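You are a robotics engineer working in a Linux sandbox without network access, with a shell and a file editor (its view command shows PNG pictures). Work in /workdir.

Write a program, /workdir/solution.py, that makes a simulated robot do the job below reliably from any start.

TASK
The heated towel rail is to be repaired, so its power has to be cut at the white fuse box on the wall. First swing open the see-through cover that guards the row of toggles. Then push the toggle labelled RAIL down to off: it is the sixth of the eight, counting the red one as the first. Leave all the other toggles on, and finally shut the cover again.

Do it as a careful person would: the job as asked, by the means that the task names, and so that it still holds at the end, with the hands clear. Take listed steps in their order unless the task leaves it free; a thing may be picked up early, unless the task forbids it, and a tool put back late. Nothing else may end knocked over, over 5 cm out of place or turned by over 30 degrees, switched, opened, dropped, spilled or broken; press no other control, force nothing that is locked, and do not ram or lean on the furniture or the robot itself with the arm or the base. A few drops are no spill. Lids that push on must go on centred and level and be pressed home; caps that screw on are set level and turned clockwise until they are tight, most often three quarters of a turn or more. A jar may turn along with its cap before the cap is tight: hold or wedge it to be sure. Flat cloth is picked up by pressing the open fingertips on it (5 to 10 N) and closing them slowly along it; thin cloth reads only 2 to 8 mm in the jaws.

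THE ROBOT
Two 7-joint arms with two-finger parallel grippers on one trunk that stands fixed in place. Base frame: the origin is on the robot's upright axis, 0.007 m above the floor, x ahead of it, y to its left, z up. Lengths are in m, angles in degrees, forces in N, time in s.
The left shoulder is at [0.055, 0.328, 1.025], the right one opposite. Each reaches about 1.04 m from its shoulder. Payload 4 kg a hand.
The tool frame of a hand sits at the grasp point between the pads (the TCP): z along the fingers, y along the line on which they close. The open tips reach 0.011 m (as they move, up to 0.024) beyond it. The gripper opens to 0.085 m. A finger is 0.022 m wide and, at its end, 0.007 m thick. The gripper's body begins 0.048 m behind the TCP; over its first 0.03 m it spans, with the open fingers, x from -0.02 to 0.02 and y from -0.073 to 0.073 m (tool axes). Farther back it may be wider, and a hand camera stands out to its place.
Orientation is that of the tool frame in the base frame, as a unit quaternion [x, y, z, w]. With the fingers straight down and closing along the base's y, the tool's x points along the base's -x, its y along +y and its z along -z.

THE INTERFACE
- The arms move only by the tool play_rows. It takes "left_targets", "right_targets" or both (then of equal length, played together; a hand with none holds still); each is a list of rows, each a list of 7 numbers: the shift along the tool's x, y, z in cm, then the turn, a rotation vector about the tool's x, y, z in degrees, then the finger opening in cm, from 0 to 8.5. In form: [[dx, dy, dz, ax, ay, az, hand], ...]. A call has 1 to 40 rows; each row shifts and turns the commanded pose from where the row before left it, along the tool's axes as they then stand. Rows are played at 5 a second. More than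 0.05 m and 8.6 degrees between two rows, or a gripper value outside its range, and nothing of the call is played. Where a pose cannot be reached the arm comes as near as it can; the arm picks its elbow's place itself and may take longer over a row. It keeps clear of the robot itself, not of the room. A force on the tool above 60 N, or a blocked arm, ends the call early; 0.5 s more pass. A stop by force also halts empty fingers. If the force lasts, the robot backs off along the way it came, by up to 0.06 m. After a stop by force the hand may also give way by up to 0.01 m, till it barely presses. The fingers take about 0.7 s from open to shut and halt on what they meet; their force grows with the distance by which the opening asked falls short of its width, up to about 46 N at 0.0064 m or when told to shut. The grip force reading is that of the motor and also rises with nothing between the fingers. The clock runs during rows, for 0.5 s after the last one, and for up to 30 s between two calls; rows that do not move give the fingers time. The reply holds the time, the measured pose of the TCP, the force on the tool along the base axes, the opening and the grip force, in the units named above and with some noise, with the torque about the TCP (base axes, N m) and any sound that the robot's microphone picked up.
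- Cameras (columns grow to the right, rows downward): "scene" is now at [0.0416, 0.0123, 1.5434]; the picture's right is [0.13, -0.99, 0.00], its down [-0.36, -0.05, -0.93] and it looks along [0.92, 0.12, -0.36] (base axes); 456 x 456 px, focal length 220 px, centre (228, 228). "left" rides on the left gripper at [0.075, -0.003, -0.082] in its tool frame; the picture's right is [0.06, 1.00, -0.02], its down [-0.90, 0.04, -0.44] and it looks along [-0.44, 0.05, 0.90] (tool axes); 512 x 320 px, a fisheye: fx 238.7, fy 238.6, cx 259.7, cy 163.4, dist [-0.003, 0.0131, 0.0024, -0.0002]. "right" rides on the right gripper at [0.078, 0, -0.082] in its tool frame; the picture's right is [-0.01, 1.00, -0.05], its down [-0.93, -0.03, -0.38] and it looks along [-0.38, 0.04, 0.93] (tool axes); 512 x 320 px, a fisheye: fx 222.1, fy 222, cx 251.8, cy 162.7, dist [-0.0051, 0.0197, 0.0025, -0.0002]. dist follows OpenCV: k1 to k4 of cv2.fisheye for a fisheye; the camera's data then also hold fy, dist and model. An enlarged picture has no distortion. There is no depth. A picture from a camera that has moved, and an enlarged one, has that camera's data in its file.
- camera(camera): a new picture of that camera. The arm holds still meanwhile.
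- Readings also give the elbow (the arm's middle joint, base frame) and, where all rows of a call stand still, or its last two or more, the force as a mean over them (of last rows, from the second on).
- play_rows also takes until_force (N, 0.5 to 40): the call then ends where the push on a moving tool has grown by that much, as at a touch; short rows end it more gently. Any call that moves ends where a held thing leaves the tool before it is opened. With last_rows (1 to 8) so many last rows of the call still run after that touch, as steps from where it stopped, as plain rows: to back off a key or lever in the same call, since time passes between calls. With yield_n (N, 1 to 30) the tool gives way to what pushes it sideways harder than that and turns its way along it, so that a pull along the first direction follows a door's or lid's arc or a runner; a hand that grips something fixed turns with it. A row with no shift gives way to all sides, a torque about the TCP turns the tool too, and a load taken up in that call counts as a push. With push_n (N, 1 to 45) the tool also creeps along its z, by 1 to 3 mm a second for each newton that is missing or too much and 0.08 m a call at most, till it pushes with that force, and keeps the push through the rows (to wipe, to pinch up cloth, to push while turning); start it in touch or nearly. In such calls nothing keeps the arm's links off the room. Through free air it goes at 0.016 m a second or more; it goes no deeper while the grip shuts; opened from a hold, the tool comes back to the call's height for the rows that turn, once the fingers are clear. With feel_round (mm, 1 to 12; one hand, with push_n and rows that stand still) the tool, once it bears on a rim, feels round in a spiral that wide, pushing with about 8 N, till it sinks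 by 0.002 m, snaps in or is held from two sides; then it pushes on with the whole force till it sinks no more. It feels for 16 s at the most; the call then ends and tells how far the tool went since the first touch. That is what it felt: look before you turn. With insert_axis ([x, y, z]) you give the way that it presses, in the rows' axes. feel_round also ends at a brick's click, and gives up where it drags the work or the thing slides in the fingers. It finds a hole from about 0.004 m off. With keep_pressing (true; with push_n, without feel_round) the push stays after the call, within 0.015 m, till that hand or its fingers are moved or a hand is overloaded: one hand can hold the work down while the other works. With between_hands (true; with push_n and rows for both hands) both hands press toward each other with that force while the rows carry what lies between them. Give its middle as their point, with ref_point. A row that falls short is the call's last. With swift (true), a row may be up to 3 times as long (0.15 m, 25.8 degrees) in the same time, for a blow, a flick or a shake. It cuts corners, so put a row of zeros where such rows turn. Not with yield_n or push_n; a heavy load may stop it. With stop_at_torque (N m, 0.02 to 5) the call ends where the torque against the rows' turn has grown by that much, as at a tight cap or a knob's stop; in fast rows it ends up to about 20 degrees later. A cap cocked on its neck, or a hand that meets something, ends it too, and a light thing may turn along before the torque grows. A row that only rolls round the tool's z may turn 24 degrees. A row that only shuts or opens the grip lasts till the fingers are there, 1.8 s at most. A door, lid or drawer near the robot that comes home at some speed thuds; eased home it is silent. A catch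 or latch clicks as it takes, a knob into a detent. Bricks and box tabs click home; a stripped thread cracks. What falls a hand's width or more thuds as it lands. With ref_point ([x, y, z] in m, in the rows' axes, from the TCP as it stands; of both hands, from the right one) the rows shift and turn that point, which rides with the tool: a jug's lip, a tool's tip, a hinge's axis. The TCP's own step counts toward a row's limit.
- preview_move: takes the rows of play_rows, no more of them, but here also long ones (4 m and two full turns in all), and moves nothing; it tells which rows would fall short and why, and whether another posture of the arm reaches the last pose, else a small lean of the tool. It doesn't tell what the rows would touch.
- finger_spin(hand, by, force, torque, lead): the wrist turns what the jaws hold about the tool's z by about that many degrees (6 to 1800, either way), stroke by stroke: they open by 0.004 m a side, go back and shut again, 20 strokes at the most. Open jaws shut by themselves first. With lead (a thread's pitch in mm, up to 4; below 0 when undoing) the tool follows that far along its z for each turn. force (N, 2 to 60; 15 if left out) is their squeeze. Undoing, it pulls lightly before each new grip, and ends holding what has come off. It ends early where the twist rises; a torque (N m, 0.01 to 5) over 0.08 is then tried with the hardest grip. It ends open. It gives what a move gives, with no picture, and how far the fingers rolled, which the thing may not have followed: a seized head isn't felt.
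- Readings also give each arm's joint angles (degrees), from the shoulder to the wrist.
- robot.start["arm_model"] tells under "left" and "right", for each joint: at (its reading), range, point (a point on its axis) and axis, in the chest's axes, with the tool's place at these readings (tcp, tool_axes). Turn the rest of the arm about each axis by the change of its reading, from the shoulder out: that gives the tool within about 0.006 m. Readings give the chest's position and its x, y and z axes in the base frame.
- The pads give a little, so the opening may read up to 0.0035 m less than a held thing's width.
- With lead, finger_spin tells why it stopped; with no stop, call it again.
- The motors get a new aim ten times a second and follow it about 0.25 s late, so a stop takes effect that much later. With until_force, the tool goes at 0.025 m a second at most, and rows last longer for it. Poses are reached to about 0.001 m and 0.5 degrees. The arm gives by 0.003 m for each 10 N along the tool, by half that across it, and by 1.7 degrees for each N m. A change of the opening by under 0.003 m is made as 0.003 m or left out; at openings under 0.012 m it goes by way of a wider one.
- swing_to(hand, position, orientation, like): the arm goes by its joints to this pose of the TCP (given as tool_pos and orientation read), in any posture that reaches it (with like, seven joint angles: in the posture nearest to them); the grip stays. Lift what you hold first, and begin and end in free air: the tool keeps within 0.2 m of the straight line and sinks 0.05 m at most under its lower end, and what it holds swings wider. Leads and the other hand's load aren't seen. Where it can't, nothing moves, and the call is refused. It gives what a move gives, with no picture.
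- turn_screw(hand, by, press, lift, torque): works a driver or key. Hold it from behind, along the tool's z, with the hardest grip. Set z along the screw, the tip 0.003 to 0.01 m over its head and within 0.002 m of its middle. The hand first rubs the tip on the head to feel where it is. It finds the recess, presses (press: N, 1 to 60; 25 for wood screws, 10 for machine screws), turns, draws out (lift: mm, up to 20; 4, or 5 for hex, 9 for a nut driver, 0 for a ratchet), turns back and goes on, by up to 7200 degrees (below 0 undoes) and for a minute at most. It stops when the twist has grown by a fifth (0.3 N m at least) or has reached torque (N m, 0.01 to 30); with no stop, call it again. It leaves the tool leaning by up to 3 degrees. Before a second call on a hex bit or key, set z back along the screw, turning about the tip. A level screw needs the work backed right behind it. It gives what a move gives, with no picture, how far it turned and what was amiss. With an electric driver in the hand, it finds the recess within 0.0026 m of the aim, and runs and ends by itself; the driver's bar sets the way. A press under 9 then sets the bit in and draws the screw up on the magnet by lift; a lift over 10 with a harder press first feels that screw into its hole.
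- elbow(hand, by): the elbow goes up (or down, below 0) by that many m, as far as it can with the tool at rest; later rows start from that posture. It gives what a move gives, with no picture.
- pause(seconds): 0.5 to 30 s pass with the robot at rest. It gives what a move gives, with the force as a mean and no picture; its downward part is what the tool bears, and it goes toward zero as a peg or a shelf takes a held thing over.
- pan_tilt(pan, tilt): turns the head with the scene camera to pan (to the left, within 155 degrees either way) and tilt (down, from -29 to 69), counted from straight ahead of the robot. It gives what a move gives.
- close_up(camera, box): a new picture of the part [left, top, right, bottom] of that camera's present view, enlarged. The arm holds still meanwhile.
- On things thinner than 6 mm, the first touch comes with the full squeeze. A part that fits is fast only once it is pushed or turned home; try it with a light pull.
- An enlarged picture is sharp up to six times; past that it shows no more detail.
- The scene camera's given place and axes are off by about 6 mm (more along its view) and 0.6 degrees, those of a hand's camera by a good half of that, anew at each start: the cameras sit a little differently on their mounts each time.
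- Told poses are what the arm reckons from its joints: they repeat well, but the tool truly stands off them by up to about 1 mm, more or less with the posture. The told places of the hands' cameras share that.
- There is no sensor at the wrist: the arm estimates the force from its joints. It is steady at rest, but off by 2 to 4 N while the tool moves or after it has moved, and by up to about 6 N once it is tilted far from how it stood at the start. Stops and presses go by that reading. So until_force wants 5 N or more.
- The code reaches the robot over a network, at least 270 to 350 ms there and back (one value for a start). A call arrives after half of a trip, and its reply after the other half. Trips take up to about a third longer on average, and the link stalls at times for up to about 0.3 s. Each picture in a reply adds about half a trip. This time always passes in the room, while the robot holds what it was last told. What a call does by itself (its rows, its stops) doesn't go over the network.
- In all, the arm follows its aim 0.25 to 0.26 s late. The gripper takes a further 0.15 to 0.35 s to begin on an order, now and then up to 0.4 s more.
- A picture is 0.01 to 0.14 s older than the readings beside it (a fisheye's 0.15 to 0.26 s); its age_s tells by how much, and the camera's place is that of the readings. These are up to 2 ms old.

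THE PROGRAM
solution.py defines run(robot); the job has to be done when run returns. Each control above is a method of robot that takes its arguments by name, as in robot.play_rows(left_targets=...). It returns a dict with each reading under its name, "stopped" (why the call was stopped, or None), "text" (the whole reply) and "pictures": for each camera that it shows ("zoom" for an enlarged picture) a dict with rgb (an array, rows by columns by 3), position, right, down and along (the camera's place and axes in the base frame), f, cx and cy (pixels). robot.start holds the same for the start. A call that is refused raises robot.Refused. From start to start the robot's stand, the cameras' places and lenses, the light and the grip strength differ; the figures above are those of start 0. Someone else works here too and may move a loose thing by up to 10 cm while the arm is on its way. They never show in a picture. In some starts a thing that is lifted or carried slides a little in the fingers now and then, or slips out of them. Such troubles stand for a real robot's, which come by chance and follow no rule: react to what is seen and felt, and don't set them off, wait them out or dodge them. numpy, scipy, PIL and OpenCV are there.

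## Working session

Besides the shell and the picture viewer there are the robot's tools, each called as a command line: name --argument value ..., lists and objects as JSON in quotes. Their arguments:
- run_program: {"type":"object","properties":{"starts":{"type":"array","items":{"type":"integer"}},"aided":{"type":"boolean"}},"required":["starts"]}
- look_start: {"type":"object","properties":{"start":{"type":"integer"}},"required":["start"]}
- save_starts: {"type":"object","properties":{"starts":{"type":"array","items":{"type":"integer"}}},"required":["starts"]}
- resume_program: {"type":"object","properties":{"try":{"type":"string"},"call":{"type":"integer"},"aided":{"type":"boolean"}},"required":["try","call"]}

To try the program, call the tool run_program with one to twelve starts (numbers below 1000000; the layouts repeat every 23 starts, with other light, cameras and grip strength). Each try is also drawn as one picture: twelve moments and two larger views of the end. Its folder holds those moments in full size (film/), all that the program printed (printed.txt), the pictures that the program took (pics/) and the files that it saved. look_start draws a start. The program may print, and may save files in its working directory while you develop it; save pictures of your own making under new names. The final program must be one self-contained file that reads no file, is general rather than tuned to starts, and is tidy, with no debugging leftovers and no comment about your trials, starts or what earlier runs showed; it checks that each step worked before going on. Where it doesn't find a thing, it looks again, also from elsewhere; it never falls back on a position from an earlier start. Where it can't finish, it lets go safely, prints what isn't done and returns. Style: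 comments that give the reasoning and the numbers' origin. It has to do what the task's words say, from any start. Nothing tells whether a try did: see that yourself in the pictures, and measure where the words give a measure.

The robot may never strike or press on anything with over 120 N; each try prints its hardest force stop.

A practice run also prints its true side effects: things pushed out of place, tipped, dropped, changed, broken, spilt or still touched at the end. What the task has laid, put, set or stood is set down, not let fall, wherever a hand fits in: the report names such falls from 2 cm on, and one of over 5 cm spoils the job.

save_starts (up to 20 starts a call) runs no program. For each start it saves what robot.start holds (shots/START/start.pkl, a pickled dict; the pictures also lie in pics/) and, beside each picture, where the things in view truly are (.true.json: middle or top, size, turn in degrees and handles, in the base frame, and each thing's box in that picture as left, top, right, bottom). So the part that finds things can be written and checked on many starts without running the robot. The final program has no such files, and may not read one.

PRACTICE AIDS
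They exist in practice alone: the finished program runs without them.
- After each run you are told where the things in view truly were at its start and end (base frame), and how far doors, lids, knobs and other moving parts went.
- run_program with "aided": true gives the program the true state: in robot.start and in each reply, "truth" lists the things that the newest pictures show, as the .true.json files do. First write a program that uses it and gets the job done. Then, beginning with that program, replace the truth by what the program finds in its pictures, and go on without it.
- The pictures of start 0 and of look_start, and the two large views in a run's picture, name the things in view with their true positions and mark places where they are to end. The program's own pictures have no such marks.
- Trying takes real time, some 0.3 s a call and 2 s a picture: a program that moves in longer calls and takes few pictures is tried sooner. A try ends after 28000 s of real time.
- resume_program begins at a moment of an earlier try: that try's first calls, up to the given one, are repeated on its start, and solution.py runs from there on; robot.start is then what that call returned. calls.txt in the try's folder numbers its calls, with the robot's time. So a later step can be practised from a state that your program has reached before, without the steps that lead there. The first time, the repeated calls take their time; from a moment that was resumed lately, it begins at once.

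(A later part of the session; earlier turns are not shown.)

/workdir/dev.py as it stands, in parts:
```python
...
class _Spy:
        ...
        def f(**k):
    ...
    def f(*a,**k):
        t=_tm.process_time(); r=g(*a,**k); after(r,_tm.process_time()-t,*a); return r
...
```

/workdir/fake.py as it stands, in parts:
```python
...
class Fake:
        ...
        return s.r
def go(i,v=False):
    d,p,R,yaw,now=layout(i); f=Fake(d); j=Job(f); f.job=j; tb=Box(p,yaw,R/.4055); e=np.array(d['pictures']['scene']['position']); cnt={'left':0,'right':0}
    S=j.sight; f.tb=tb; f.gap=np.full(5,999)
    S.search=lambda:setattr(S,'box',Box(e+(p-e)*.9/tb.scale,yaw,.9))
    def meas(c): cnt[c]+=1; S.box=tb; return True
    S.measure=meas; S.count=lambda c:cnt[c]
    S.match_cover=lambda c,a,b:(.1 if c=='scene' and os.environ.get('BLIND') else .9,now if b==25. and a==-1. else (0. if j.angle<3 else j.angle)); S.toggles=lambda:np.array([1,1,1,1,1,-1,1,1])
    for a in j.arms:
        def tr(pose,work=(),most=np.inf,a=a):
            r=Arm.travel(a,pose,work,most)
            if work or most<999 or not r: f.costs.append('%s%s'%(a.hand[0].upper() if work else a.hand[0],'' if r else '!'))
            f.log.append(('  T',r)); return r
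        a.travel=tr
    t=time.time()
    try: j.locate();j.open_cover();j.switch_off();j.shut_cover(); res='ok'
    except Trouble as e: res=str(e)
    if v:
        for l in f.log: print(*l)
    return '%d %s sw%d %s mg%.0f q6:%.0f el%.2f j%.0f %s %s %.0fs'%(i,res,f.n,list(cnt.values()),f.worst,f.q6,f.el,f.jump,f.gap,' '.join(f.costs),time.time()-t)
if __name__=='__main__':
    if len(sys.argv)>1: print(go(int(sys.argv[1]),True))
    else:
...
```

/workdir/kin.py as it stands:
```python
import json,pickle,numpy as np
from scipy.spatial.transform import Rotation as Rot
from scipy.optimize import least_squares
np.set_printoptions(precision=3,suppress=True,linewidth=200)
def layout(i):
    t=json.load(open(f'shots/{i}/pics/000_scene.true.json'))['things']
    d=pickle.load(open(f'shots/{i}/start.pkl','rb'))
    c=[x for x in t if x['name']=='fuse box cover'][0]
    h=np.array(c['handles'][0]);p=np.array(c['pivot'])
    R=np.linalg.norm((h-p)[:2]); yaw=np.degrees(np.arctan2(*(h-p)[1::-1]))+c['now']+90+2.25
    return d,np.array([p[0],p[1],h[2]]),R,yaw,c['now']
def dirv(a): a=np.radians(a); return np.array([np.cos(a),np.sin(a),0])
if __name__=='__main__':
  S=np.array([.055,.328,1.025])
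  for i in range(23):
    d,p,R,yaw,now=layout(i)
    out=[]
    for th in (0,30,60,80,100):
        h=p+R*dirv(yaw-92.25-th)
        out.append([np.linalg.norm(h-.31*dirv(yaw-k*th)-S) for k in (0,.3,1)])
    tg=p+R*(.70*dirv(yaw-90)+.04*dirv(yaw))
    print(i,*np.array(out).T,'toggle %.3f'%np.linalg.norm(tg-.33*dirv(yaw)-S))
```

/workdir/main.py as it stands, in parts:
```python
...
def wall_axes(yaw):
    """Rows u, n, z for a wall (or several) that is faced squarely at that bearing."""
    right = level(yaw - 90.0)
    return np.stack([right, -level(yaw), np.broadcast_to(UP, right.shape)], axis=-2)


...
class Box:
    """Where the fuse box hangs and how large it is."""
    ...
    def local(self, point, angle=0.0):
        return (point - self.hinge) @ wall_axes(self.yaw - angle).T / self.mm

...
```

run_program --starts '[35,37,38,42,43,45,46,47]'

```text
start 35: the program ran to its end; ended at 199 s after 101 calls; force stops 0; side effects: none; picture: runs/019_start35/film.png
truly, at the start (base frame, m): fuse box cover middle [0.879, 0.005, 1.509], turned to 0.0 degrees (shut 0.0, open 110.0); key safe door middle [0.557, -0.311, 1.402], turned to 0.0 degrees (shut 0.0, open 110.0); wind-up torch switch middle [0.594, -0.212, 0.857], slid to 0.0 (shut 0.0, open 0.015); torch crank middle [0.662, -0.279, 0.868], turned to 0.0 degrees (shut 0.0, open 360.0); shoe dryer timer middle [0.515, -0.135, 0.816], turned to 0.0 degrees (shut 0.0, open 180.0); wind-up torch middle [0.628, -0.246, 0.829], turned -135.0 degrees; key safe right wheel middle [0.503, -0.359, 1.539], turned to 0.0 degrees (shut 0.0, open 324.0); key safe middle wheel middle [0.555, -0.307, 1.539], turned to 0.0 degrees (shut 0.0, open 324.0)
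truly, at the end (base frame, m): fuse box cover middle [0.879, 0.005, 1.509], turned to -0.0 degrees (shut 0.0, open 110.0); towel rail breaker middle [0.838, -0.055, 1.483], slid to -0.0 (shut 0.0, open 0.015); key safe door middle [0.557, -0.311, 1.402], turned to 0.0 degrees (shut 0.0, open 110.0); torch crank middle [0.662, -0.279, 0.868], turned to 0.0 degrees (shut 0.0, open 360.0); shoe dryer timer middle [0.515, -0.135, 0.816], turned to 0.0 degrees (shut 0.0, open 180.0); wind-up torch middle [0.628, -0.246, 0.829], turned -135.0 degrees; key safe right wheel middle [0.503, -0.359, 1.539], turned to 0.0 degrees (shut 0.0, open 324.0); key safe middle wheel middle [0.555, -0.307, 1.539], turned to 0.0 degrees (shut 0.0, open 324.0)
truly, parts that move: fuse box cover turns from 0 (shut) to 110 (open) degrees: 0 at the start, 0 to 92.1 on the way, -0 at the end; key safe door turns from 0 (shut) to 110 (open) degrees: 0 at the start, 0 to 0 on the way, 0 at the end; wind-up torch switch slides from 0 (shut) to 15 (open) mm: 0 at the start, 0 to 0 on the way, 0 at the end; torch crank turns from 0 (shut) to 360 (open) degrees: 0 at the start, 0 to 0 on the way, 0 at the end; shoe dryer timer turns from 0 (shut) to 180 (open) degrees: 0 at the start, 0 to 0 on the way, 0 at the end; key safe right wheel turns from 0 (shut) to 324 (open) degrees: 0 at the start, 0 to 0 on the way, 0 at the end; key safe middle wheel turns from 0 (shut) to 324 (open) degrees: 0 at the start, 0 to 0 on the way, 0 at the end; towel rail breaker slides from 0 (shut) to 15 (open) mm: 14.8 at the start, -0 to 14.8 on the way, -0 at the end
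Done: RAIL is off and the cover is shut.

start 37: the program ran to its end; ended at 361 s after 209 calls; force stops 0; side effects: none; picture: runs/019_start37/film.png
truly, at the start (base frame, m): fuse box cover middle [0.953, -0.153, 1.482], turned to 0.0 degrees (shut 0.0, open 110.0); key safe door middle [0.632, -0.455, 1.378], turned to 0.0 degrees (shut 0.0, open 110.0); shoe dryer timer middle [0.596, -0.282, 0.807], turned to 0.0 degrees (shut 0.0, open 180.0); wind-up torch switch middle [0.67, -0.359, 0.846], slid to 0.0 (shut 0.0, open 0.014)
truly, at the end (base frame, m): fuse box cover middle [0.953, -0.153, 1.482], turned to -0.0 degrees (shut 0.0, open 110.0); towel rail breaker middle [0.912, -0.211, 1.457], slid to -0.0 (shut 0.0, open 0.014); key safe door middle [0.632, -0.455, 1.378], turned to 0.0 degrees (shut 0.0, open 110.0); shoe dryer timer middle [0.596, -0.282, 0.807], turned to 0.0 degrees (shut 0.0, open 180.0); wind-up torch switch middle [0.67, -0.359, 0.846], slid to 0.0 (shut 0.0, open 0.014); wind-up torch middle [0.703, -0.393, 0.819], turned -136.0 degrees; torch crank middle [0.736, -0.426, 0.857], turned to 0.0 degrees (shut 0.0, open 360.0)
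truly, parts that move: fuse box cover turns from 0 (shut) to 110 (open) degrees: 0 at the start, 0 to 93.9 on the way, -0 at the end; key safe door turns from 0 (shut) to 110 (open) degrees: 0 at the start, 0 to 0 on the way, 0 at the end; shoe dryer timer turns from 0 (shut) to 180 (open) degrees: 0 at the start, 0 to 0 on the way, 0 at the end; wind-up torch switch slides from 0 (shut) to 14 (open) mm: 0 at the start, 0 to 0 on the way, 0 at the end; towel rail breaker slides from 0 (shut) to 14 (open) mm: 14.4 at the start, -0 to 14.4 on the way, -0 at the end; laundry breaker slides from 0 (shut) to 14 (open) mm: 14.4 at the start, 14.4 to 14.4 on the way, 14.4 at the end; bench sockets breaker slides from 0 (shut) to 14 (open) mm: 14.4 at the start, 14.4 to 14.4 on the way, 14.4 at the end; store sockets breaker slides from 0 (shut) to 14 (open) mm: 14.4 at the start, 14.4 to 14.4 on the way, 14.4 at the end
Done: RAIL is off and the cover is shut.

start 38: the program ran to its end; ended at 213 s after 106 calls; force stops 0; side effects: none; picture: runs/019_start38/film.png
truly, at the start (base frame, m): fuse box cover middle [0.801, 0.098, 1.371], turned to 17.4 degrees (shut 0.0, open 110.0); key safe door middle [0.583, -0.259, 1.276], turned to 0.0 degrees (shut 0.0, open 110.0); key safe right wheel middle [0.539, -0.307, 1.398], turned to 0.0 degrees (shut 0.0, open 324.0); key safe middle wheel middle [0.581, -0.255, 1.398], turned to 0.0 degrees (shut 0.0, open 324.0); key safe left wheel middle [0.623, -0.203, 1.398], turned to 0.0 degrees (shut 0.0, open 324.0)
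truly, at the end (base frame, m): fuse box cover middle [0.843, 0.052, 1.371], turned to -0.0 degrees (shut 0.0, open 110.0); towel rail breaker middle [0.813, -0.005, 1.348], slid to -0.0 (shut 0.0, open 0.013); key safe door middle [0.583, -0.259, 1.276], turned to 0.0 degrees (shut 0.0, open 110.0); key safe right wheel middle [0.539, -0.307, 1.398], turned to 0.0 degrees (shut 0.0, open 324.0); key safe middle wheel middle [0.581, -0.255, 1.398], turned to 0.0 degrees (shut 0.0, open 324.0); key safe left wheel middle [0.623, -0.203, 1.398], turned to 0.0 degrees (shut 0.0, open 324.0)
truly, parts that move: fuse box cover turns from 0 (shut) to 110 (open) degrees: 17.4 at the start, -0 to 94.5 on the way, -0 at the end; key safe door turns from 0 (shut) to 110 (open) degrees: 0 at the start, 0 to 0 on the way, 0 at the end; key safe right wheel turns from 0 (shut) to 324 (open) degrees: 0 at the start, 0 to 0 on the way, 0 at the end; key safe middle wheel turns from 0 (shut) to 324 (open) degrees: 0 at the start, 0 to 0 on the way, 0 at the end; key safe left wheel turns from 0 (shut) to 324 (open) degrees: 0 at the start, 0 to 0 on the way, 0 at the end; towel rail breaker slides from 0 (shut) to 13 (open) mm: 13.3 at the start, -0 to 13.3 on the way, -0 at the end; laundry breaker slides from 0 (shut) to 13 (open) mm: 13.3 at the start, 13.3 to 13.3 on the way, 13.3 at the end; bench sockets breaker slides from 0 (shut) to 13 (open) mm: 13.3 at the start, 13.3 to 13.3 on the way, 13.3 at the end
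Done: RAIL is off and the cover is shut.

start 42: the program ran to its end; ended at 347 s after 186 calls; force stops 0; side effects: none; picture: runs/019_start42/film.png
truly, at the start (base frame, m): fuse box cover middle [0.944, -0.136, 1.482], turned to 0.0 degrees (shut 0.0, open 110.0); key safe door middle [0.604, -0.413, 1.378], turned to 0.0 degrees (shut 0.0, open 110.0); wind-up torch switch middle [0.648, -0.32, 0.848], slid to 0.0 (shut 0.0, open 0.014); shoe dryer timer middle [0.58, -0.238, 0.808], turned to 0.0 degrees (shut 0.0, open 180.0); torch crank middle [0.709, -0.391, 0.859], turned to 0.0 degrees (shut 0.0, open 360.0); wind-up torch middle [0.679, -0.356, 0.82], turned -140.0 degrees; key safe right wheel middle [0.547, -0.455, 1.511], turned to 0.0 degrees (shut 0.0, open 324.0)
truly, at the end (base frame, m): fuse box cover middle [0.944, -0.136, 1.482], turned to -0.0 degrees (shut 0.0, open 110.0); towel rail breaker middle [0.899, -0.19, 1.456], slid to -0.0 (shut 0.0, open 0.014); key safe door middle [0.604, -0.413, 1.378], turned to 0.0 degrees (shut 0.0, open 110.0); shoe dryer timer middle [0.58, -0.238, 0.808], turned to 0.0 degrees (shut 0.0, open 180.0); wind-up torch switch middle [0.648, -0.32, 0.848], slid to 0.0 (shut 0.0, open 0.014); wind-up torch middle [0.679, -0.356, 0.82], turned -140.0 degrees; torch crank middle [0.709, -0.391, 0.859], turned to 0.0 degrees (shut 0.0, open 360.0)
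truly, parts that move: fuse box cover turns from 0 (shut) to 110 (open) degrees: 0 at the start, 0 to 89.4 on the way, -0 at the end; key safe door turns from 0 (shut) to 110 (open) degrees: 0 at the start, 0 to 0 on the way, 0 at the end; wind-up torch switch slides from 0 (shut) to 14 (open) mm: 0 at the start, 0 to 0 on the way, 0 at the end; shoe dryer timer turns from 0 (shut) to 180 (open) degrees: 0 at the start, 0 to 0 on the way, 0 at the end; torch crank turns from 0 (shut) to 360 (open) degrees: 0 at the start, 0 to 0 on the way, 0 at the end; key safe right wheel turns from 0 (shut) to 324 (open) degrees: 0 at the start, 0 to 0 on the way, 0 at the end; towel rail breaker slides from 0 (shut) to 14 (open) mm: 14.4 at the start, -0 to 14.4 on the way, -0 at the end; store sockets breaker slides from 0 (shut) to 14 (open) mm: 14.4 at the start, 14.4 to 14.4 on the way, 14.4 at the end
Done: RAIL is off and the cover is shut.

start 43: the program ran to its end; ended at 201 s after 108 calls; force stops 0; side effects: none; picture: runs/019_start43/film.png
truly, at the start (base frame, m): fuse box cover middle [0.835, 0.085, 1.475], turned to 15.1 degrees (shut 0.0, open 110.0); key safe door middle [0.576, -0.283, 1.371], turned to 0.0 degrees (shut 0.0, open 110.0); wind-up torch switch middle [0.607, -0.184, 0.838], slid to 0.0 (shut 0.0, open 0.014); torch crank middle [0.677, -0.247, 0.849], turned to -0.0 degrees (shut 0.0, open 360.0); shoe dryer timer middle [0.527, -0.113, 0.798], turned to 0.0 degrees (shut 0.0, open 180.0); key safe middle wheel middle [0.574, -0.279, 1.504], turned to 0.0 degrees (shut 0.0, open 324.0); wind-up torch middle [0.642, -0.216, 0.81], turned -132.0 degrees
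truly, at the end (base frame, m): fuse box cover middle [0.874, 0.041, 1.475], turned to -0.0 degrees (shut 0.0, open 110.0); towel rail breaker middle [0.838, -0.019, 1.449], slid to -0.0 (shut 0.0, open 0.014); key safe door middle [0.576, -0.283, 1.371], turned to 0.0 degrees (shut 0.0, open 110.0); torch crank middle [0.677, -0.247, 0.849], turned to -0.0 degrees (shut 0.0, open 360.0); shoe dryer timer middle [0.527, -0.113, 0.798], turned to 0.0 degrees (shut 0.0, open 180.0); key safe middle wheel middle [0.574, -0.279, 1.504], turned to 0.0 degrees (shut 0.0, open 324.0); wind-up torch middle [0.642, -0.216, 0.81], turned -132.0 degrees
truly, parts that move: fuse box cover turns from 0 (shut) to 110 (open) degrees: 15.1 at the start, -0 to 94.9 on the way, -0 at the end; key safe door turns from 0 (shut) to 110 (open) degrees: 0 at the start, 0 to 0 on the way, 0 at the end; wind-up torch switch slides from 0 (shut) to 14 (open) mm: 0 at the start, 0 to 0 on the way, 0 at the end; torch crank turns from 0 (shut) to 360 (open) degrees: -0 at the start, -0 to -0 on the way, -0 at the end; shoe dryer timer turns from 0 (shut) to 180 (open) degrees: 0 at the start, 0 to 0 on the way, 0 at the end; key safe middle wheel turns from 0 (shut) to 324 (open) degrees: 0 at the start, 0 to 0 on the way, 0 at the end; laundry breaker slides from 0 (shut) to 14 (open) mm: 14.4 at the start, 14.4 to 14.4 on the way, 14.4 at the end; bench sockets breaker slides from 0 (shut) to 14 (open) mm: 14.4 at the start, 14.4 to 14.4 on the way, 14.4 at the end
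Done: RAIL is off and the cover is shut.

start 45: the program ran to its end; ended at 221 s after 126 calls; force stops 0; side effects: none; picture: runs/019_start45/film.png
truly, at the start (base frame, m): fuse box cover middle [0.826, 0.095, 1.499], turned to 16.8 degrees (shut 0.0, open 110.0); key safe door middle [0.567, -0.283, 1.393], turned to 0.0 degrees (shut 0.0, open 110.0); wind-up torch switch middle [0.599, -0.183, 0.855], slid to 0.0 (shut 0.0, open 0.015); torch crank middle [0.67, -0.246, 0.866], turned to -0.0 degrees (shut 0.0, open 360.0); shoe dryer timer middle [0.517, -0.111, 0.814], turned to 0.0 degrees (shut 0.0, open 180.0); wind-up torch middle [0.635, -0.215, 0.827], turned -132.0 degrees; key safe right wheel middle [0.516, -0.333, 1.528], turned to 0.0 degrees (shut 0.0, open 324.0); key safe middle wheel middle [0.565, -0.279, 1.528], turned to 0.0 degrees (shut 0.0, open 324.0)
truly, at the end (base frame, m): fuse box cover middle [0.869, 0.045, 1.499], turned to 0.0 degrees (shut 0.0, open 110.0); towel rail breaker middle [0.832, -0.016, 1.473], slid to -0.0 (shut 0.0, open 0.015); wind-up torch switch middle [0.599, -0.183, 0.855], slid to 0.0 (shut 0.0, open 0.015); torch crank middle [0.67, -0.246, 0.866], turned to -0.0 degrees (shut 0.0, open 360.0); shoe dryer timer middle [0.517, -0.111, 0.814], turned to 0.0 degrees (shut 0.0, open 180.0); wind-up torch middle [0.635, -0.215, 0.827], turned -132.0 degrees
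truly, parts that move: fuse box cover turns from 0 (shut) to 110 (open) degrees: 16.8 at the start, -0 to 93.5 on the way, 0 at the end; key safe door turns from 0 (shut) to 110 (open) degrees: 0 at the start, 0 to 0 on the way, 0 at the end; wind-up torch switch slides from 0 (shut) to 15 (open) mm: 0 at the start, 0 to 0 on the way, 0 at the end; torch crank turns from 0 (shut) to 360 (open) degrees: -0 at the start, -0 to -0 on the way, -0 at the end; shoe dryer timer turns from 0 (shut) to 180 (open) degrees: 0 at the start, 0 to 0 on the way, 0 at the end; key safe right wheel turns from 0 (shut) to 324 (open) degrees: 0 at the start, 0 to 0 on the way, 0 at the end; key safe middle wheel turns from 0 (shut) to 324 (open) degrees: 0 at the start, 0 to 0 on the way, 0 at the end; towel rail breaker slides from 0 (shut) to 15 (open) mm: 14.6 at the start, -0 to 14.6 on the way, -0 at the end
Done: RAIL is off and the cover is shut.

start 46: the program ran to its end; ended at 189 s after 108 calls; force stops 0; side effects: none; picture: runs/019_start46/film.png
truly, at the start (base frame, m): fuse box cover middle [0.865, 0.08, 1.375], turned to 14.5 degrees (shut 0.0, open 110.0); key safe door middle [0.636, -0.271, 1.278], turned to 0.0 degrees (shut 0.0, open 110.0); key safe right wheel middle [0.59, -0.319, 1.402], turned to 0.0 degrees (shut 0.0, open 324.0); key safe middle wheel middle [0.633, -0.267, 1.402], turned to 0.0 degrees (shut 0.0, open 324.0); key safe left wheel middle [0.676, -0.215, 1.402], turned to 0.0 degrees (shut 0.0, open 324.0)
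truly, at the end (base frame, m): fuse box cover middle [0.902, 0.042, 1.375], turned to -0.0 degrees (shut 0.0, open 110.0); towel rail breaker middle [0.87, -0.016, 1.351], slid to -0.0 (shut 0.0, open 0.013); key safe door middle [0.636, -0.271, 1.278], turned to 0.0 degrees (shut 0.0, open 110.0); key safe right wheel middle [0.59, -0.319, 1.402], turned to 0.0 degrees (shut 0.0, open 324.0); key safe middle wheel middle [0.633, -0.267, 1.402], turned to 0.0 degrees (shut 0.0, open 324.0); key safe left wheel middle [0.676, -0.215, 1.402], turned to 0.0 degrees (shut 0.0, open 324.0)
truly, parts that move: fuse box cover turns from 0 (shut) to 110 (open) degrees: 14.5 at the start, -0 to 94.9 on the way, -0 at the end; key safe door turns from 0 (shut) to 110 (open) degrees: 0 at the start, 0 to 0 on the way, 0 at the end; key safe right wheel turns from 0 (shut) to 324 (open) degrees: 0 at the start, 0 to 0 on the way, 0 at the end; key safe middle wheel turns from 0 (shut) to 324 (open) degrees: 0 at the start, 0 to 0 on the way, 0 at the end; key safe left wheel turns from 0 (shut) to 324 (open) degrees: 0 at the start, 0 to 0 on the way, 0 at the end; towel rail breaker slides from 0 (shut) to 13 (open) mm: 13.5 at the start, -0 to 13.5 on the way, -0 at the end; laundry breaker slides from 0 (shut) to 13 (open) mm: 13.5 at the start, 13.5 to 13.5 on the way, 13.5 at the end; bench sockets breaker slides from 0 (shut) to 13 (open) mm: 13.5 at the start, 13.5 to 13.5 on the way, 13.5 at the end
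Done: RAIL is off and the cover is shut.

start 47: the program ran to its end; ended at 207 s after 108 calls; force stops 0; side effects: none; picture: runs/019_start47/film.png
truly, at the start (base frame, m): fuse box cover middle [0.915, -0.041, 1.368], turned to 0.0 degrees (shut 0.0, open 110.0); key safe door middle [0.617, -0.318, 1.272], turned to 0.0 degrees (shut 0.0, open 110.0); key safe right wheel middle [0.568, -0.361, 1.395], turned to 0.0 degrees (shut 0.0, open 324.0); key safe middle wheel middle [0.616, -0.314, 1.395], turned to 0.0 degrees (shut 0.0, open 324.0); key safe left wheel middle [0.664, -0.268, 1.395], turned to 0.0 degrees (shut 0.0, open 324.0)
truly, at the end (base frame, m): fuse box cover middle [0.915, -0.041, 1.368], turned to -0.0 degrees (shut 0.0, open 110.0); towel rail breaker middle [0.878, -0.094, 1.345], slid to -0.0 (shut 0.0, open 0.013); key safe door middle [0.617, -0.318, 1.272], turned to 0.0 degrees (shut 0.0, open 110.0); key safe right wheel middle [0.568, -0.361, 1.395], turned to 0.0 degrees (shut 0.0, open 324.0); key safe middle wheel middle [0.616, -0.314, 1.395], turned to 0.0 degrees (shut 0.0, open 324.0); key safe left wheel middle [0.664, -0.268, 1.395], turned to 0.0 degrees (shut 0.0, open 324.0)
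truly, parts that move: fuse box cover turns from 0 (shut) to 110 (open) degrees: 0 at the start, 0 to 94.2 on the way, -0 at the end; key safe door turns from 0 (shut) to 110 (open) degrees: 0 at the start, 0 to 0 on the way, 0 at the end; key safe right wheel turns from 0 (shut) to 324 (open) degrees: 0 at the start, 0 to 0 on the way, 0 at the end; key safe middle wheel turns from 0 (shut) to 324 (open) degrees: 0 at the start, 0 to 0 on the way, 0 at the end; key safe left wheel turns from 0 (shut) to 324 (open) degrees: 0 at the start, 0 to 0 on the way, 0 at the end; towel rail breaker slides from 0 (shut) to 13 (open) mm: 13.4 at the start, -0 to 13.4 on the way, -0 at the end; store sockets breaker slides from 0 (shut) to 13 (open) mm: 13.4 at the start, 13.4 to 13.4 on the way, 13.4 at the end; laundry breaker slides from 0 (shut) to 13 (open) mm: 13.4 at the start, 13.4 to 13.4 on the way, 13.4 at the end
Done: RAIL is off and the cover is shut.
```

```bash
cd /workdir && python3 st.py 019; cat ik.py | head -30; python3 - <<'EOF'
from ik import *
for i in range(23):
    d,p,R,yaw,now=layout(i); b=Box(p,yaw,R/.4055); l=b.local(np.zeros(3))
    print(i,'scale %.3f yaw %.1f base'%(b.scale,yaw),l.round(0),'m:',(l*b.scale).round(0),'cover',now,'L',np.round(d['left_tool_pos'],2),'R',np.round(d['right_tool_pos'],2))
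EOF
```

```text
35(L12) t 197.8 sw 0 dq [] ref 0 tf 0 oor 0 mg 25 el 590 F 9 M TTTTT take TT sw TT push T clk 1 cov ('-0.3', '0.72') tog 0.62
37(L14) t 359.9 sw 7 dq [5, 17] ref 0 tf 0 oor 0 mg 22 el 249 F 8 M TTTTTTTTT take TTTT sw TTTT push T clk 1 cov ('-0.4', '0.63') tog 0.62
38(L15) t 211.2 sw 10 dq [55, 122] ref 0 tf 0 oor 0 mg 21 el 567 F 14 M TTTTT take TT sw TT push T clk 1 cov ('-0.3', '0.75') tog 0.62
42(L19) t 345.2 sw 6 dq [7, 8] ref 0 tf 0 oor 0 mg 16 el 177 F 13 M TTTTTTTTT take TTTT sw TTTT push T clk 1 cov ('-0.1', '0.70') tog 0.60
43(L20) t 199.3 sw 0 dq [] ref 0 tf 0 oor 0 mg 22 el 622 F 6 M TTTTT take TT sw TT push T clk 1 cov ('-0.4', '0.74') tog 0.60
45(L22) t 219.7 sw 0 dq [] ref 0 tf 0 oor 0 mg 26 el 610 F 10 M TTTTT take TT sw TT push T clk 1 cov ('-0.2', '0.69') tog 0.57
46(L0) t 188.1 sw 0 dq [] ref 0 tf 0 oor 0 mg 30 el 574 F 9 M TTTTT take TT sw TT push T clk 1 cov ('-0.3', '0.82') tog 0.60
47(L1) t 205.6 sw 5 dq [3, 4] ref 0 tf 0 oor 0 mg 18 el 518 F 10 M TTTTT take TT sw TT push T clk 1 cov ('-0.3', '0.77') tog 0.63
from kin import *
from main import *
def fk(m,q):
    R=Rotation.identity(); t=np.zeros(3); P=[];A=[]
    for p,a,at,v in zip(np.array(m['point']),np.array(m['axis']),m['at'],q):
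        p2=R.apply(p)+t; a2=R.apply(unit(a)); P.append(p2);A.append(a2)
        r=Rotation.from_rotvec(a2*(v-at),degrees=True); R=r*R; t=r.apply(t-p2)+p2
    return np.array(P),np.array(A),R.apply(m['tcp'])+t,R.apply(np.array(m['tool_axes']))
if __name__=='__main__':
    d=layout(0)[0]
    for h in HANDS:
        P,A,t,T=fk(d['arm_model'][h],np.zeros(7)); print(h);print(np.hstack([P,A]));print(t,T)
    for i in range(23):
        d=layout(i)[0]; print(i,*[np.array(d[h+'_joint angles']).astype(int) for h in HANDS])
0 scale 0.967 yaw -39.5 base [  843.   690. -1422.] m: [  815.   667. -1375.] cover 14.5 L [0.37 0.34 1.13] R [ 0.37 -0.34  1.13]
1 scale 0.957 yaw -46.1 base [  875.   692. -1429.] m: [  838.   662. -1368.] cover 0.0 L [0.37 0.33 1.13] R [ 0.37 -0.33  1.13]
2 scale 1.078 yaw -46.6 base [  714.   688. -1431.] m: [  770.   742. -1542.] cover 14.4 L [0.37 0.34 1.13] R [ 0.37 -0.34  1.13]
3 scale 0.933 yaw -51.2 base [  851.   720. -1417.] m: [  793.   671. -1322.] cover 0.0 L [0.37 0.34 1.13] R [ 0.37 -0.34  1.13]
4 scale 1.052 yaw -50.6 base [  800.   579. -1425.] m: [  842.   609. -1499.] cover 15.0 L [0.37 0.34 1.13] R [ 0.37 -0.34  1.13]
5 scale 0.936 yaw -45.7 base [  834.   666. -1425.] m: [  780.   624. -1334.] cover 11.8 L [0.37 0.34 1.13] R [ 0.37 -0.34  1.13]
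6 scale 0.969 yaw -38.4 base [  817.   635. -1437.] m: [  792.   615. -1392.] cover 0.0 L [0.37 0.34 1.13] R [ 0.37 -0.34  1.13]
7 scale 1.031 yaw -46.7 base [  779.   712. -1420.] m: [  803.   734. -1464.] cover 14.5 L [0.37 0.34 1.13] R [ 0.37 -0.34  1.13]
8 scale 1.031 yaw -50.3 base [  831.   636. -1428.] m: [  857.   656. -1472.] cover 0.0 L [0.37 0.34 1.13] R [ 0.37 -0.34  1.13]
9 scale 1.057 yaw -42.6 base [  660.   757. -1424.] m: [  697.   800. -1505.] cover 0.0 L [0.37 0.34 1.13] R [ 0.37 -0.34  1.13]
10 scale 0.973 yaw -47.5 base [  880.   673. -1431.] m: [  856.   655. -1392.] cover 0.0 L [0.37 0.33 1.13] R [ 0.37 -0.34  1.13]
11 scale 1.063 yaw -38.4 base [  612.   808. -1431.] m: [  651.   859. -1522.] cover 0.0 L [0.37 0.34 1.13] R [ 0.37 -0.34  1.13]
12 scale 1.062 yaw -44.5 base [  799.   584. -1420.] m: [  849.   621. -1509.] cover 0.0 L [0.37 0.34 1.13] R [ 0.37 -0.34  1.13]
13 scale 0.948 yaw -50.6 base [  851.   700. -1432.] m: [  807.   664. -1358.] cover 15.3 L [0.37 0.33 1.13] R [ 0.37 -0.34  1.13]
14 scale 1.035 yaw -45.7 base [  771.   746. -1431.] m: [  799.   772. -1482.] cover 0.0 L [0.37 0.34 1.13] R [ 0.37 -0.33  1.13]
15 scale 0.954 yaw -38.9 base [  813.   651. -1437.] m: [  776.   622. -1371.] cover 17.4 L [0.37 0.34 1.13] R [ 0.37 -0.34  1.13]
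16 scale 1.072 yaw 5.3 base [  825.   617. -1439.] m: [  884.   661. -1542.] cover 0.0 L [0.37 0.34 1.13] R [ 0.37 -0.34  1.13]
17 scale 1.068 yaw 1.2 base [  831.   630. -1423.] m: [  887.   673. -1520.] cover 0.0 L [0.37 0.34 1.13] R [ 0.37 -0.34  1.13]
18 scale 0.945 yaw -43.5 base [  641.   760. -1431.] m: [  606.   718. -1353.] cover 16.4 L [0.37 0.34 1.13] R [ 0.37 -0.34  1.13]
19 scale 1.031 yaw -49.8 base [  830.   688. -1437.] m: [  856.   710. -1482.] cover 0.0 L [0.37 0.34 1.13] R [ 0.37 -0.34  1.13]
20 scale 1.037 yaw -41.6 base [  805.   602. -1423.] m: [  835.   625. -1475.] cover 15.1 L [0.37 0.33 1.13] R [ 0.37 -0.34  1.13]
21 scale 1.041 yaw -50.4 base [  824.   682. -1438.] m: [  858.   710. -1497.] cover 10.0 L [0.37 0.34 1.13] R [ 0.37 -0.34  1.13]
22 scale 1.050 yaw -41.6 base [  796.   588. -1427.] m: [  836.   618. -1499.] cover 16.8 L [0.37 0.34 1.13] R [ 0.37 -0.34  1.13]
```

```bash
cd /workdir && grep -n -B3 -A4 -E "dq (55|122)" runs/019_start38/log.txt | cut -c1-170; nproc; python3 - <<'EOF'
s=open('fake.py').read()
s=s.replace("d,p,R,yaw,now=layout(i); f=Fake(d)","d,p,R,yaw,now=lay(i); f=Fake(d)")
s=s.replace("def go(i,v=False):",'''def lay(i):
    if i<23: return layout(i)
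    g=np.random.default_rng(i); d=layout(int(g.integers(23)))[0]
    sc=g.uniform(.92,1.08); D=g.uniform(.81,.98); a=np.radians(g.uniform(25,48)); yaw=g.uniform(-7,7)-(45 if g.random()<.85 else 0)
    l=np.array([.21*sc+D*np.sin(a),D*np.cos(a),-1.428*sc+g.uniform(-.01,.01)])
    INFO[0]='(s%.2f D%.2f a%.0f y%.0f)'%(sc,D,np.degrees(a),yaw)
    return d,-l@wall_axes(yaw),sc*.4055,yaw,0. if g.random()<.5 else g.uniform(9,18)
INFO=['']
def go(i,v=False):''')
s=s.replace("return '%d %s sw%d","return INFO[0]+'%d %s sw%d").replace("' '.join(f.costs),time","''.join(f.costs)+' '+str([(int(a),int(b)) for a,b in j.spans.values()]),time")
s=s.replace("    if len(sys.argv)>1: print","""    if len(sys.argv)>2:
        from multiprocessing import Pool
        for l in Pool(4).imap(go,range(int(sys.argv[1]),int(sys.argv[2]))): print(l,flush=True)
    elif len(sys.argv)>1: print""")
open('fake.py','w').write(s)
EOF
OMP_NUM_THREADS=1 nohup python3 fake.py 100 200 > mc1.txt 2>&1 &
```

```text
69-   l 4  t 113.9 [289.0, 274.6, -88.0] F [-1.0, -1.0, -0.0] w 0.0689 q [-68, 30, -109, 98, 54, 27, -124] el [301, 904, 17] None None
70-  S l t 116.0 [289, 274, -88] q [-57, 43, -118, 98, 78, 44, -138] dq 4 el [211, 874, -40] None
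71-   l 4  t 118.0 [286.5, 175.0, -11.4] F [-3.0, 0.0, -2.0] w 0.0689 q [-44, 50, -108, 94, 114, 26, -154] el [170, 801, -79] None None
72:  S l t 121.7 [286, 175, -10] q [-44, 18, -66, 94, 64, -16, -135] dq 55 el [371, 819, 55] None
73-TRAVEL ok left 0.0 1.6s
74-   l 7  t 124.0 [282.0, 43.8, -11.8] F [-3.0, 0.0, 0.0] w 0.0259 q [-16, 32, -53, 74, 58, -5, -122] el [313, 701, 12] None None
75-   l 9 10 t 126.8 [281.9, 5.8, -9.7] F [-2.0, -1.0, -1.0] w 0.0259 q [-11, 36, -53, 67, 59, -1, -120] el [301, 665, -8] None None
76-   l 1 10 t 127.8 [280.3, 6.7, -11.4] F [-1.0, -1.0, -1.0] w 0.0259 q [-11, 37, -53, 67, 59, -1, -120] el [300, 665, -8] None None
--
89-   l 4  t 157.3 [104.4, 573.6, -161.3] F [-0.0, 0.0, -2.0] w 0.0259 q [-98, 46, -120, 89, 37, 67, -92] el [303, 1072, -58] None None
90-   l 4  t 159.2 [10.8, 574.2, -79.7] F [-1.0, -2.0, -2.0] w 0.0259 q [-93, 60, -123, 80, 41, 59, -77] el [234, 1096, -145] None None
91-   l 4  t 161.8 [-85.4, 576.0, 1.2] F [-2.0, -1.0, -1.0] w 0.0259 q [-80, 73, -131, 64, 41, 56, -56] el [149, 1051, -234] None None
92:  S l t 168.7 [-85, 574, 0] q [-84, 37, -55, 64, -58, 66, -2] dq 122 el [290, 982, -13] None
93-  S l t 172.2 [-85, 574, 0] q [-59, 28, 0, 65, -89, 87, 3] dq 0 el [300, 861, 23] None
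94-TRAVEL ok left 0.0 2.7s
95-   l 5  t 174.3 [-61.9, 483.2, 0.2] F [-3.0, -0.0, -1.0] w 0.0684 q [-50, 24, -3, 72, -90, 76, 7] el [325, 830, 37] None None
96-COVER left 0.2s 93.9 true None score 0.68 next 0.44
2
```

run_program --starts '[48,50,54,57,62,63,67]'

```text
start 48: the program ran to its end; ended at 315 s after 166 calls; force stops 0; side effects: none; picture: runs/020_start48/film.png
truly, at the start (base frame, m): fuse box cover middle [0.867, -0.124, 1.542], turned to 14.4 degrees (shut 0.0, open 110.0); shoe dryer timer middle [0.529, -0.298, 0.84], turned to 0.0 degrees (shut 0.0, open 180.0); wind-up torch switch middle [0.605, -0.379, 0.881], slid to 0.0 (shut 0.0, open 0.015); key safe door middle [0.564, -0.479, 1.434], turned to 0.0 degrees (shut 0.0, open 110.0); wind-up torch middle [0.639, -0.415, 0.852], turned -137.0 degrees; torch crank middle [0.672, -0.45, 0.892], turned to 0.0 degrees (shut 0.0, open 360.0)
truly, at the end (base frame, m): fuse box cover middle [0.902, -0.17, 1.542], turned to -0.0 degrees (shut 0.0, open 110.0); towel rail breaker middle [0.859, -0.23, 1.515], slid to -0.0 (shut 0.0, open 0.015); shoe dryer timer middle [0.529, -0.298, 0.84], turned to 0.0 degrees (shut 0.0, open 180.0); wind-up torch switch middle [0.605, -0.379, 0.881], slid to 0.0 (shut 0.0, open 0.015); key safe door middle [0.564, -0.479, 1.434], turned to 0.0 degrees (shut 0.0, open 110.0); wind-up torch middle [0.639, -0.415, 0.852], turned -137.0 degrees; torch crank middle [0.672, -0.45, 0.892], turned to 0.0 degrees (shut 0.0, open 360.0)
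truly, parts that move: fuse box cover turns from 0 (shut) to 110 (open) degrees: 14.4 at the start, 0 to 93.7 on the way, -0 at the end; shoe dryer timer turns from 0 (shut) to 180 (open) degrees: 0 at the start, 0 to 0 on the way, 0 at the end; wind-up torch switch slides from 0 (shut) to 15 (open) mm: 0 at the start, 0 to 0 on the way, 0 at the end; key safe door turns from 0 (shut) to 110 (open) degrees: 0 at the start, 0 to 0 on the way, 0 at the end; torch crank turns from 0 (shut) to 360 (open) degrees: 0 at the start, 0 to 0 on the way, 0 at the end; towel rail breaker slides from 0 (shut) to 15 (open) mm: 15 at the start, -0 to 15 on the way, -0 at the end; laundry breaker slides from 0 (shut) to 15 (open) mm: 15 at the start, 15 to 15 on the way, 15 at the end; bench sockets breaker slides from 0 (shut) to 15 (open) mm: 15 at the start, 15 to 15 on the way, 15 at the end
Done: RAIL is off and the cover is shut.

start 50: the program ran to its end; ended at 301 s after 170 calls; force stops 0; side effects: none; picture: runs/020_start50/film.png
truly, at the start (base frame, m): fuse box cover middle [0.832, -0.032, 1.499], turned to 15.0 degrees (shut 0.0, open 110.0); key safe door middle [0.514, -0.36, 1.394], turned to 0.0 degrees (shut 0.0, open 110.0); wind-up torch switch middle [0.561, -0.266, 0.853], slid to 0.0 (shut 0.0, open 0.015); torch crank middle [0.621, -0.34, 0.864], turned to 0.0 degrees (shut 0.0, open 360.0); shoe dryer timer middle [0.491, -0.182, 0.813], turned to 0.0 degrees (shut 0.0, open 180.0); wind-up torch middle [0.591, -0.303, 0.825], turned -140.0 degrees; key safe right wheel middle [0.456, -0.402, 1.529], turned to 0.0 degrees (shut 0.0, open 324.0); key safe middle wheel middle [0.513, -0.356, 1.529], turned to 0.0 degrees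 (shut 0.0, open 324.0); key safe left wheel middle [0.569, -0.309, 1.529], turned to 0.0 degrees (shut 0.0, open 324.0)
truly, at the end (base frame, m): fuse box cover middle [0.864, -0.082, 1.499], turned to 0.0 degrees (shut 0.0, open 110.0); towel rail breaker middle [0.818, -0.137, 1.473], slid to -0.0 (shut 0.0, open 0.015); key safe door middle [0.514, -0.36, 1.394], turned to 0.0 degrees (shut 0.0, open 110.0); shoe dryer timer middle [0.491, -0.182, 0.813], turned to 0.0 degrees (shut 0.0, open 180.0); wind-up torch switch middle [0.561, -0.266, 0.853], slid to 0.0 (shut 0.0, open 0.015); wind-up torch middle [0.591, -0.303, 0.825], turned -140.0 degrees; torch crank middle [0.621, -0.34, 0.864], turned to 0.0 degrees (shut 0.0, open 360.0)
truly, parts that move: fuse box cover turns from 0 (shut) to 110 (open) degrees: 15 at the start, 0 to 91.9 on the way, 0 at the end; key safe door turns from 0 (shut) to 110 (open) degrees: 0 at the start, 0 to 0 on the way, 0 at the end; wind-up torch switch slides from 0 (shut) to 15 (open) mm: 0 at the start, 0 to 0 on the way, 0 at the end; torch crank turns from 0 (shut) to 360 (open) degrees: 0 at the start, 0 to 0 on the way, 0 at the end; shoe dryer timer turns from 0 (shut) to 180 (open) degrees: 0 at the start, 0 to 0 on the way, 0 at the end; key safe right wheel turns from 0 (shut) to 324 (open) degrees: 0 at the start, 0 to 0 on the way, 0 at the end; key safe middle wheel turns from 0 (shut) to 324 (open) degrees: 0 at the start, 0 to 0 on the way, 0 at the end; key safe left wheel turns from 0 (shut) to 324 (open) degrees: 0 at the start, 0 to 0 on the way, 0 at the end
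Done: RAIL is off and the cover is shut.

start 54: the program ran to its end; ended at 305 s after 167 calls; force stops 0; side effects: none; picture: runs/020_start54/film.png
truly, at the start (base frame, m): fuse box cover middle [0.908, -0.102, 1.472], turned to 0.0 degrees (shut 0.0, open 110.0); key safe door middle [0.566, -0.375, 1.369], turned to 0.0 degrees (shut 0.0, open 110.0); wind-up torch switch middle [0.612, -0.283, 0.839], slid to 0.0 (shut 0.0, open 0.014); shoe dryer timer middle [0.544, -0.201, 0.799], turned to 0.0 degrees (shut 0.0, open 180.0); key safe right wheel middle [0.51, -0.417, 1.501], turned to 0.0 degrees (shut 0.0, open 324.0); torch crank middle [0.671, -0.355, 0.85], turned to -0.0 degrees (shut 0.0, open 360.0); wind-up torch middle [0.642, -0.319, 0.812], turned -140.0 degrees; key safe middle wheel middle [0.565, -0.371, 1.501], turned to 0.0 degrees (shut 0.0, open 324.0); key safe left wheel middle [0.62, -0.325, 1.501], turned to 0.0 degrees (shut 0.0, open 324.0)
truly, at the end (base frame, m): fuse box cover middle [0.908, -0.102, 1.472], turned to 0.0 degrees (shut 0.0, open 110.0); towel rail breaker middle [0.864, -0.156, 1.446], slid to -0.0 (shut 0.0, open 0.014); key safe door middle [0.566, -0.375, 1.369], turned to 0.0 degrees (shut 0.0, open 110.0); shoe dryer timer middle [0.544, -0.201, 0.799], turned to 0.0 degrees (shut 0.0, open 180.0); wind-up torch switch middle [0.612, -0.283, 0.839], slid to 0.0 (shut 0.0, open 0.014); wind-up torch middle [0.642, -0.319, 0.812], turned -140.0 degrees; torch crank middle [0.671, -0.355, 0.85], turned to -0.0 degrees (shut 0.0, open 360.0)
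truly, parts that move: fuse box cover turns from 0 (shut) to 110 (open) degrees: 0 at the start, 0 to 90.6 on the way, 0 at the end; key safe door turns from 0 (shut) to 110 (open) degrees: 0 at the start, 0 to 0 on the way, 0 at the end; wind-up torch switch slides from 0 (shut) to 14 (open) mm: 0 at the start, 0 to 0 on the way, 0 at the end; shoe dryer timer turns from 0 (shut) to 180 (open) degrees: 0 at the start, 0 to 0 on the way, 0 at the end; key safe right wheel turns from 0 (shut) to 324 (open) degrees: 0 at the start, 0 to 0 on the way, 0 at the end; torch crank turns from 0 (shut) to 360 (open) degrees: -0 at the start, -0 to -0 on the way, -0 at the end; key safe middle wheel turns from 0 (shut) to 324 (open) degrees: 0 at the start, 0 to 0 on the way, 0 at the end; key safe left wheel turns from 0 (shut) to 324 (open) degrees: 0 at the start, 0 to 0 on the way, 0 at the end
Done: RAIL is off and the cover is shut.

start 57: the program ran to its end; ended at 342 s after 191 calls; force stops 0; side effects: none; picture: runs/020_start57/film.png
truly, at the start (base frame, m): fuse box cover middle [0.936, -0.205, 1.522], turned to 0.0 degrees (shut 0.0, open 110.0); shoe dryer timer middle [0.59, -0.383, 0.829], turned to 0.0 degrees (shut 0.0, open 180.0); wind-up torch switch middle [0.676, -0.451, 0.87], slid to 0.0 (shut 0.0, open 0.015)
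truly, at the end (base frame, m): fuse box cover middle [0.936, -0.205, 1.522], turned to 0.0 degrees (shut 0.0, open 110.0); towel rail breaker middle [0.903, -0.269, 1.495], slid to -0.0 (shut 0.0, open 0.015); shoe dryer timer middle [0.59, -0.383, 0.829], turned to 0.0 degrees (shut 0.0, open 180.0); wind-up torch switch middle [0.676, -0.451, 0.87], slid to 0.0 (shut 0.0, open 0.015)
truly, parts that move: fuse box cover turns from 0 (shut) to 110 (open) degrees: 0 at the start, 0 to 94.5 on the way, 0 at the end; shoe dryer timer turns from 0 (shut) to 180 (open) degrees: 0 at the start, 0 to 0 on the way, 0 at the end; wind-up torch switch slides from 0 (shut) to 15 (open) mm: 0 at the start, 0 to 0 on the way, 0 at the end; towel rail breaker slides from 0 (shut) to 15 (open) mm: 14.8 at the start, -0 to 14.8 on the way, -0 at the end; laundry breaker slides from 0 (shut) to 15 (open) mm: 14.8 at the start, 14.8 to 14.8 on the way, 14.8 at the end; bench sockets breaker slides from 0 (shut) to 15 (open) mm: 14.8 at the start, 14.8 to 14.8 on the way, 14.8 at the end; store sockets breaker slides from 0 (shut) to 15 (open) mm: 14.8 at the start, 14.8 to 14.8 on the way, 14.8 at the end; boiler breaker slides from 0 (shut) to 15 (open) mm: 14.8 at the start, 14.8 to 14.8 on the way, 14.8 at the end
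Done: RAIL is off and the cover is shut.

start 62: the program ran to its end; ended at 207 s after 115 calls; force stops 0; side effects: none; picture: runs/020_start62/film.png
truly, at the start (base frame, m): fuse box cover middle [0.601, 0.711, 1.542], turned to 0.0 degrees (shut 0.0, open 110.0); shoe dryer timer middle [0.472, 0.339, 0.841], turned to 0.0 degrees (shut 0.0, open 180.0); boiler filling tap middle [0.671, -0.438, 1.092], turned to -0.0 degrees (shut 0.0, open 90.0); wind-up torch switch middle [0.583, 0.35, 0.883], slid to 0.0 (shut 0.0, open 0.015); wind-up torch middle [0.632, 0.354, 0.854], turned -85.0 degrees; torch crank middle [0.68, 0.359, 0.894], turned to -0.0 degrees (shut 0.0, open 360.0); key safe door middle [0.636, 0.256, 1.434], turned to 0.0 degrees (shut 0.0, open 110.0)
truly, at the end (base frame, m): fuse box cover middle [0.601, 0.711, 1.542], turned to -0.0 degrees (shut 0.0, open 110.0); towel rail breaker middle [0.621, 0.641, 1.515], slid to -0.0 (shut 0.0, open 0.015); shoe dryer timer middle [0.472, 0.339, 0.841], turned to 0.0 degrees (shut 0.0, open 180.0); wind-up torch switch middle [0.583, 0.35, 0.883], slid to 0.0 (shut 0.0, open 0.015); wind-up torch middle [0.632, 0.354, 0.854], turned -85.0 degrees; torch crank middle [0.68, 0.359, 0.894], turned to -0.0 degrees (shut 0.0, open 360.0)
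truly, parts that move: fuse box cover turns from 0 (shut) to 110 (open) degrees: 0 at the start, 0 to 88.7 on the way, -0 at the end; shoe dryer timer turns from 0 (shut) to 180 (open) degrees: 0 at the start, 0 to 0 on the way, 0 at the end; boiler filling tap turns from 0 (shut) to 90 (open) degrees: -0 at the start, -0 to -0 on the way, -0 at the end; wind-up torch switch slides from 0 (shut) to 15 (open) mm: 0 at the start, 0 to 0 on the way, 0 at the end; torch crank turns from 0 (shut) to 360 (open) degrees: -0 at the start, -0 to -0 on the way, -0 at the end; key safe door turns from 0 (shut) to 110 (open) degrees: 0 at the start, 0 to 0 on the way, 0 at the end; towel rail breaker slides from 0 (shut) to 15 (open) mm: 14.9 at the start, -0 to 14.9 on the way, -0 at the end; boiler breaker slides from 0 (shut) to 15 (open) mm: 14.9 at the start, 14.9 to 14.9 on the way, 14.9 at the end
Done: RAIL is off and the cover is shut.

start 63: the program ran to its end; ended at 199 s after 106 calls; force stops 1, the hardest at 89 N; side effects: none; picture: runs/020_start63/film.png
truly, at the start (base frame, m): fuse box cover middle [0.661, 0.671, 1.52], turned to 0.0 degrees (shut 0.0, open 110.0); boiler filling tap middle [0.649, -0.478, 1.071], turned to -0.0 degrees (shut 0.0, open 90.0); shoe dryer timer middle [0.507, 0.31, 0.821], turned to 0.0 degrees (shut 0.0, open 180.0); wind-up torch switch middle [0.617, 0.313, 0.862], slid to 0.0 (shut 0.0, open 0.015); wind-up torch middle [0.666, 0.314, 0.834], turned -89.0 degrees; key safe door middle [0.663, 0.216, 1.412], turned to 0.0 degrees (shut 0.0, open 110.0); torch crank middle [0.714, 0.315, 0.874], turned to -0.0 degrees (shut 0.0, open 360.0)
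truly, at the end (base frame, m): fuse box cover middle [0.661, 0.671, 1.52], turned to 0.0 degrees (shut 0.0, open 110.0); towel rail breaker middle [0.676, 0.599, 1.493], slid to -0.0 (shut 0.0, open 0.015); boiler filling tap middle [0.649, -0.478, 1.071], turned to -0.0 degrees (shut 0.0, open 90.0); shoe dryer timer middle [0.507, 0.31, 0.821], turned to 0.0 degrees (shut 0.0, open 180.0); wind-up torch switch middle [0.617, 0.313, 0.862], slid to 0.0 (shut 0.0, open 0.015); wind-up torch middle [0.666, 0.314, 0.834], turned -89.0 degrees; key safe door middle [0.663, 0.216, 1.412], turned to 0.0 degrees (shut 0.0, open 110.0)
truly, parts that move: fuse box cover turns from 0 (shut) to 110 (open) degrees: 0 at the start, 0 to 87.6 on the way, 0 at the end; boiler filling tap turns from 0 (shut) to 90 (open) degrees: -0 at the start, -0 to -0 on the way, -0 at the end; shoe dryer timer turns from 0 (shut) to 180 (open) degrees: 0 at the start, 0 to 0 on the way, 0 at the end; wind-up torch switch slides from 0 (shut) to 15 (open) mm: 0 at the start, 0 to 0 on the way, 0 at the end; key safe door turns from 0 (shut) to 110 (open) degrees: 0 at the start, 0 to 0 on the way, 0 at the end; torch crank turns from 0 (shut) to 360 (open) degrees: -0 at the start, -0 to -0 on the way, -0 at the end; towel rail breaker slides from 0 (shut) to 15 (open) mm: 14.9 at the start, -0 to 14.9 on the way, -0 at the end; boiler breaker slides from 0 (shut) to 15 (open) mm: 14.9 at the start, 14.9 to 14.9 on the way, 14.9 at the end
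Done: RAIL is off and the cover is shut.

start 67: the program ran to its end; ended at 295 s after 167 calls; force stops 0; side effects: none; picture: runs/020_start67/film.png
truly, at the start (base frame, m): fuse box cover middle [0.92, -0.113, 1.497], turned to 10.0 degrees (shut 0.0, open 110.0); key safe door middle [0.596, -0.422, 1.392], turned to 0.0 degrees (shut 0.0, open 110.0); shoe dryer timer middle [0.573, -0.246, 0.816], turned to 0.0 degrees (shut 0.0, open 180.0); wind-up torch switch middle [0.642, -0.329, 0.856], slid to 0.0 (shut 0.0, open 0.015); wind-up torch middle [0.673, -0.366, 0.828], turned -140.0 degrees; torch crank middle [0.703, -0.402, 0.867], turned to -0.0 degrees (shut 0.0, open 360.0); key safe right wheel middle [0.539, -0.464, 1.526], turned to 0.0 degrees (shut 0.0, open 324.0)
truly, at the end (base frame, m): fuse box cover middle [0.942, -0.145, 1.497], turned to -0.0 degrees (shut 0.0, open 110.0); towel rail breaker middle [0.897, -0.2, 1.471], slid to -0.0 (shut 0.0, open 0.015); key safe door middle [0.596, -0.422, 1.392], turned to 0.0 degrees (shut 0.0, open 110.0); shoe dryer timer middle [0.573, -0.246, 0.816], turned to 0.0 degrees (shut 0.0, open 180.0); wind-up torch switch middle [0.642, -0.329, 0.856], slid to 0.0 (shut 0.0, open 0.015); wind-up torch middle [0.673, -0.366, 0.828], turned -140.0 degrees; torch crank middle [0.703, -0.402, 0.867], turned to -0.0 degrees (shut 0.0, open 360.0)
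truly, parts that move: fuse box cover turns from 0 (shut) to 110 (open) degrees: 10 at the start, 0 to 88.1 on the way, -0 at the end; key safe door turns from 0 (shut) to 110 (open) degrees: 0 at the start, 0 to 0 on the way, 0 at the end; shoe dryer timer turns from 0 (shut) to 180 (open) degrees: 0 at the start, 0 to 0 on the way, 0 at the end; wind-up torch switch slides from 0 (shut) to 15 (open) mm: 0 at the start, 0 to 0 on the way, 0 at the end; torch crank turns from 0 (shut) to 360 (open) degrees: -0 at the start, -0 to -0 on the way, -0 at the end; key safe right wheel turns from 0 (shut) to 324 (open) degrees: 0 at the start, 0 to 0 on the way, 0 at the end; towel rail breaker slides from 0 (shut) to 15 (open) mm: 14.5 at the start, -0 to 14.5 on the way, -0 at the end; laundry breaker slides from 0 (shut) to 15 (open) mm: 14.5 at the start, 14.5 to 14.5 on the way, 14.5 at the end
Done: RAIL is off and the cover is shut.
```

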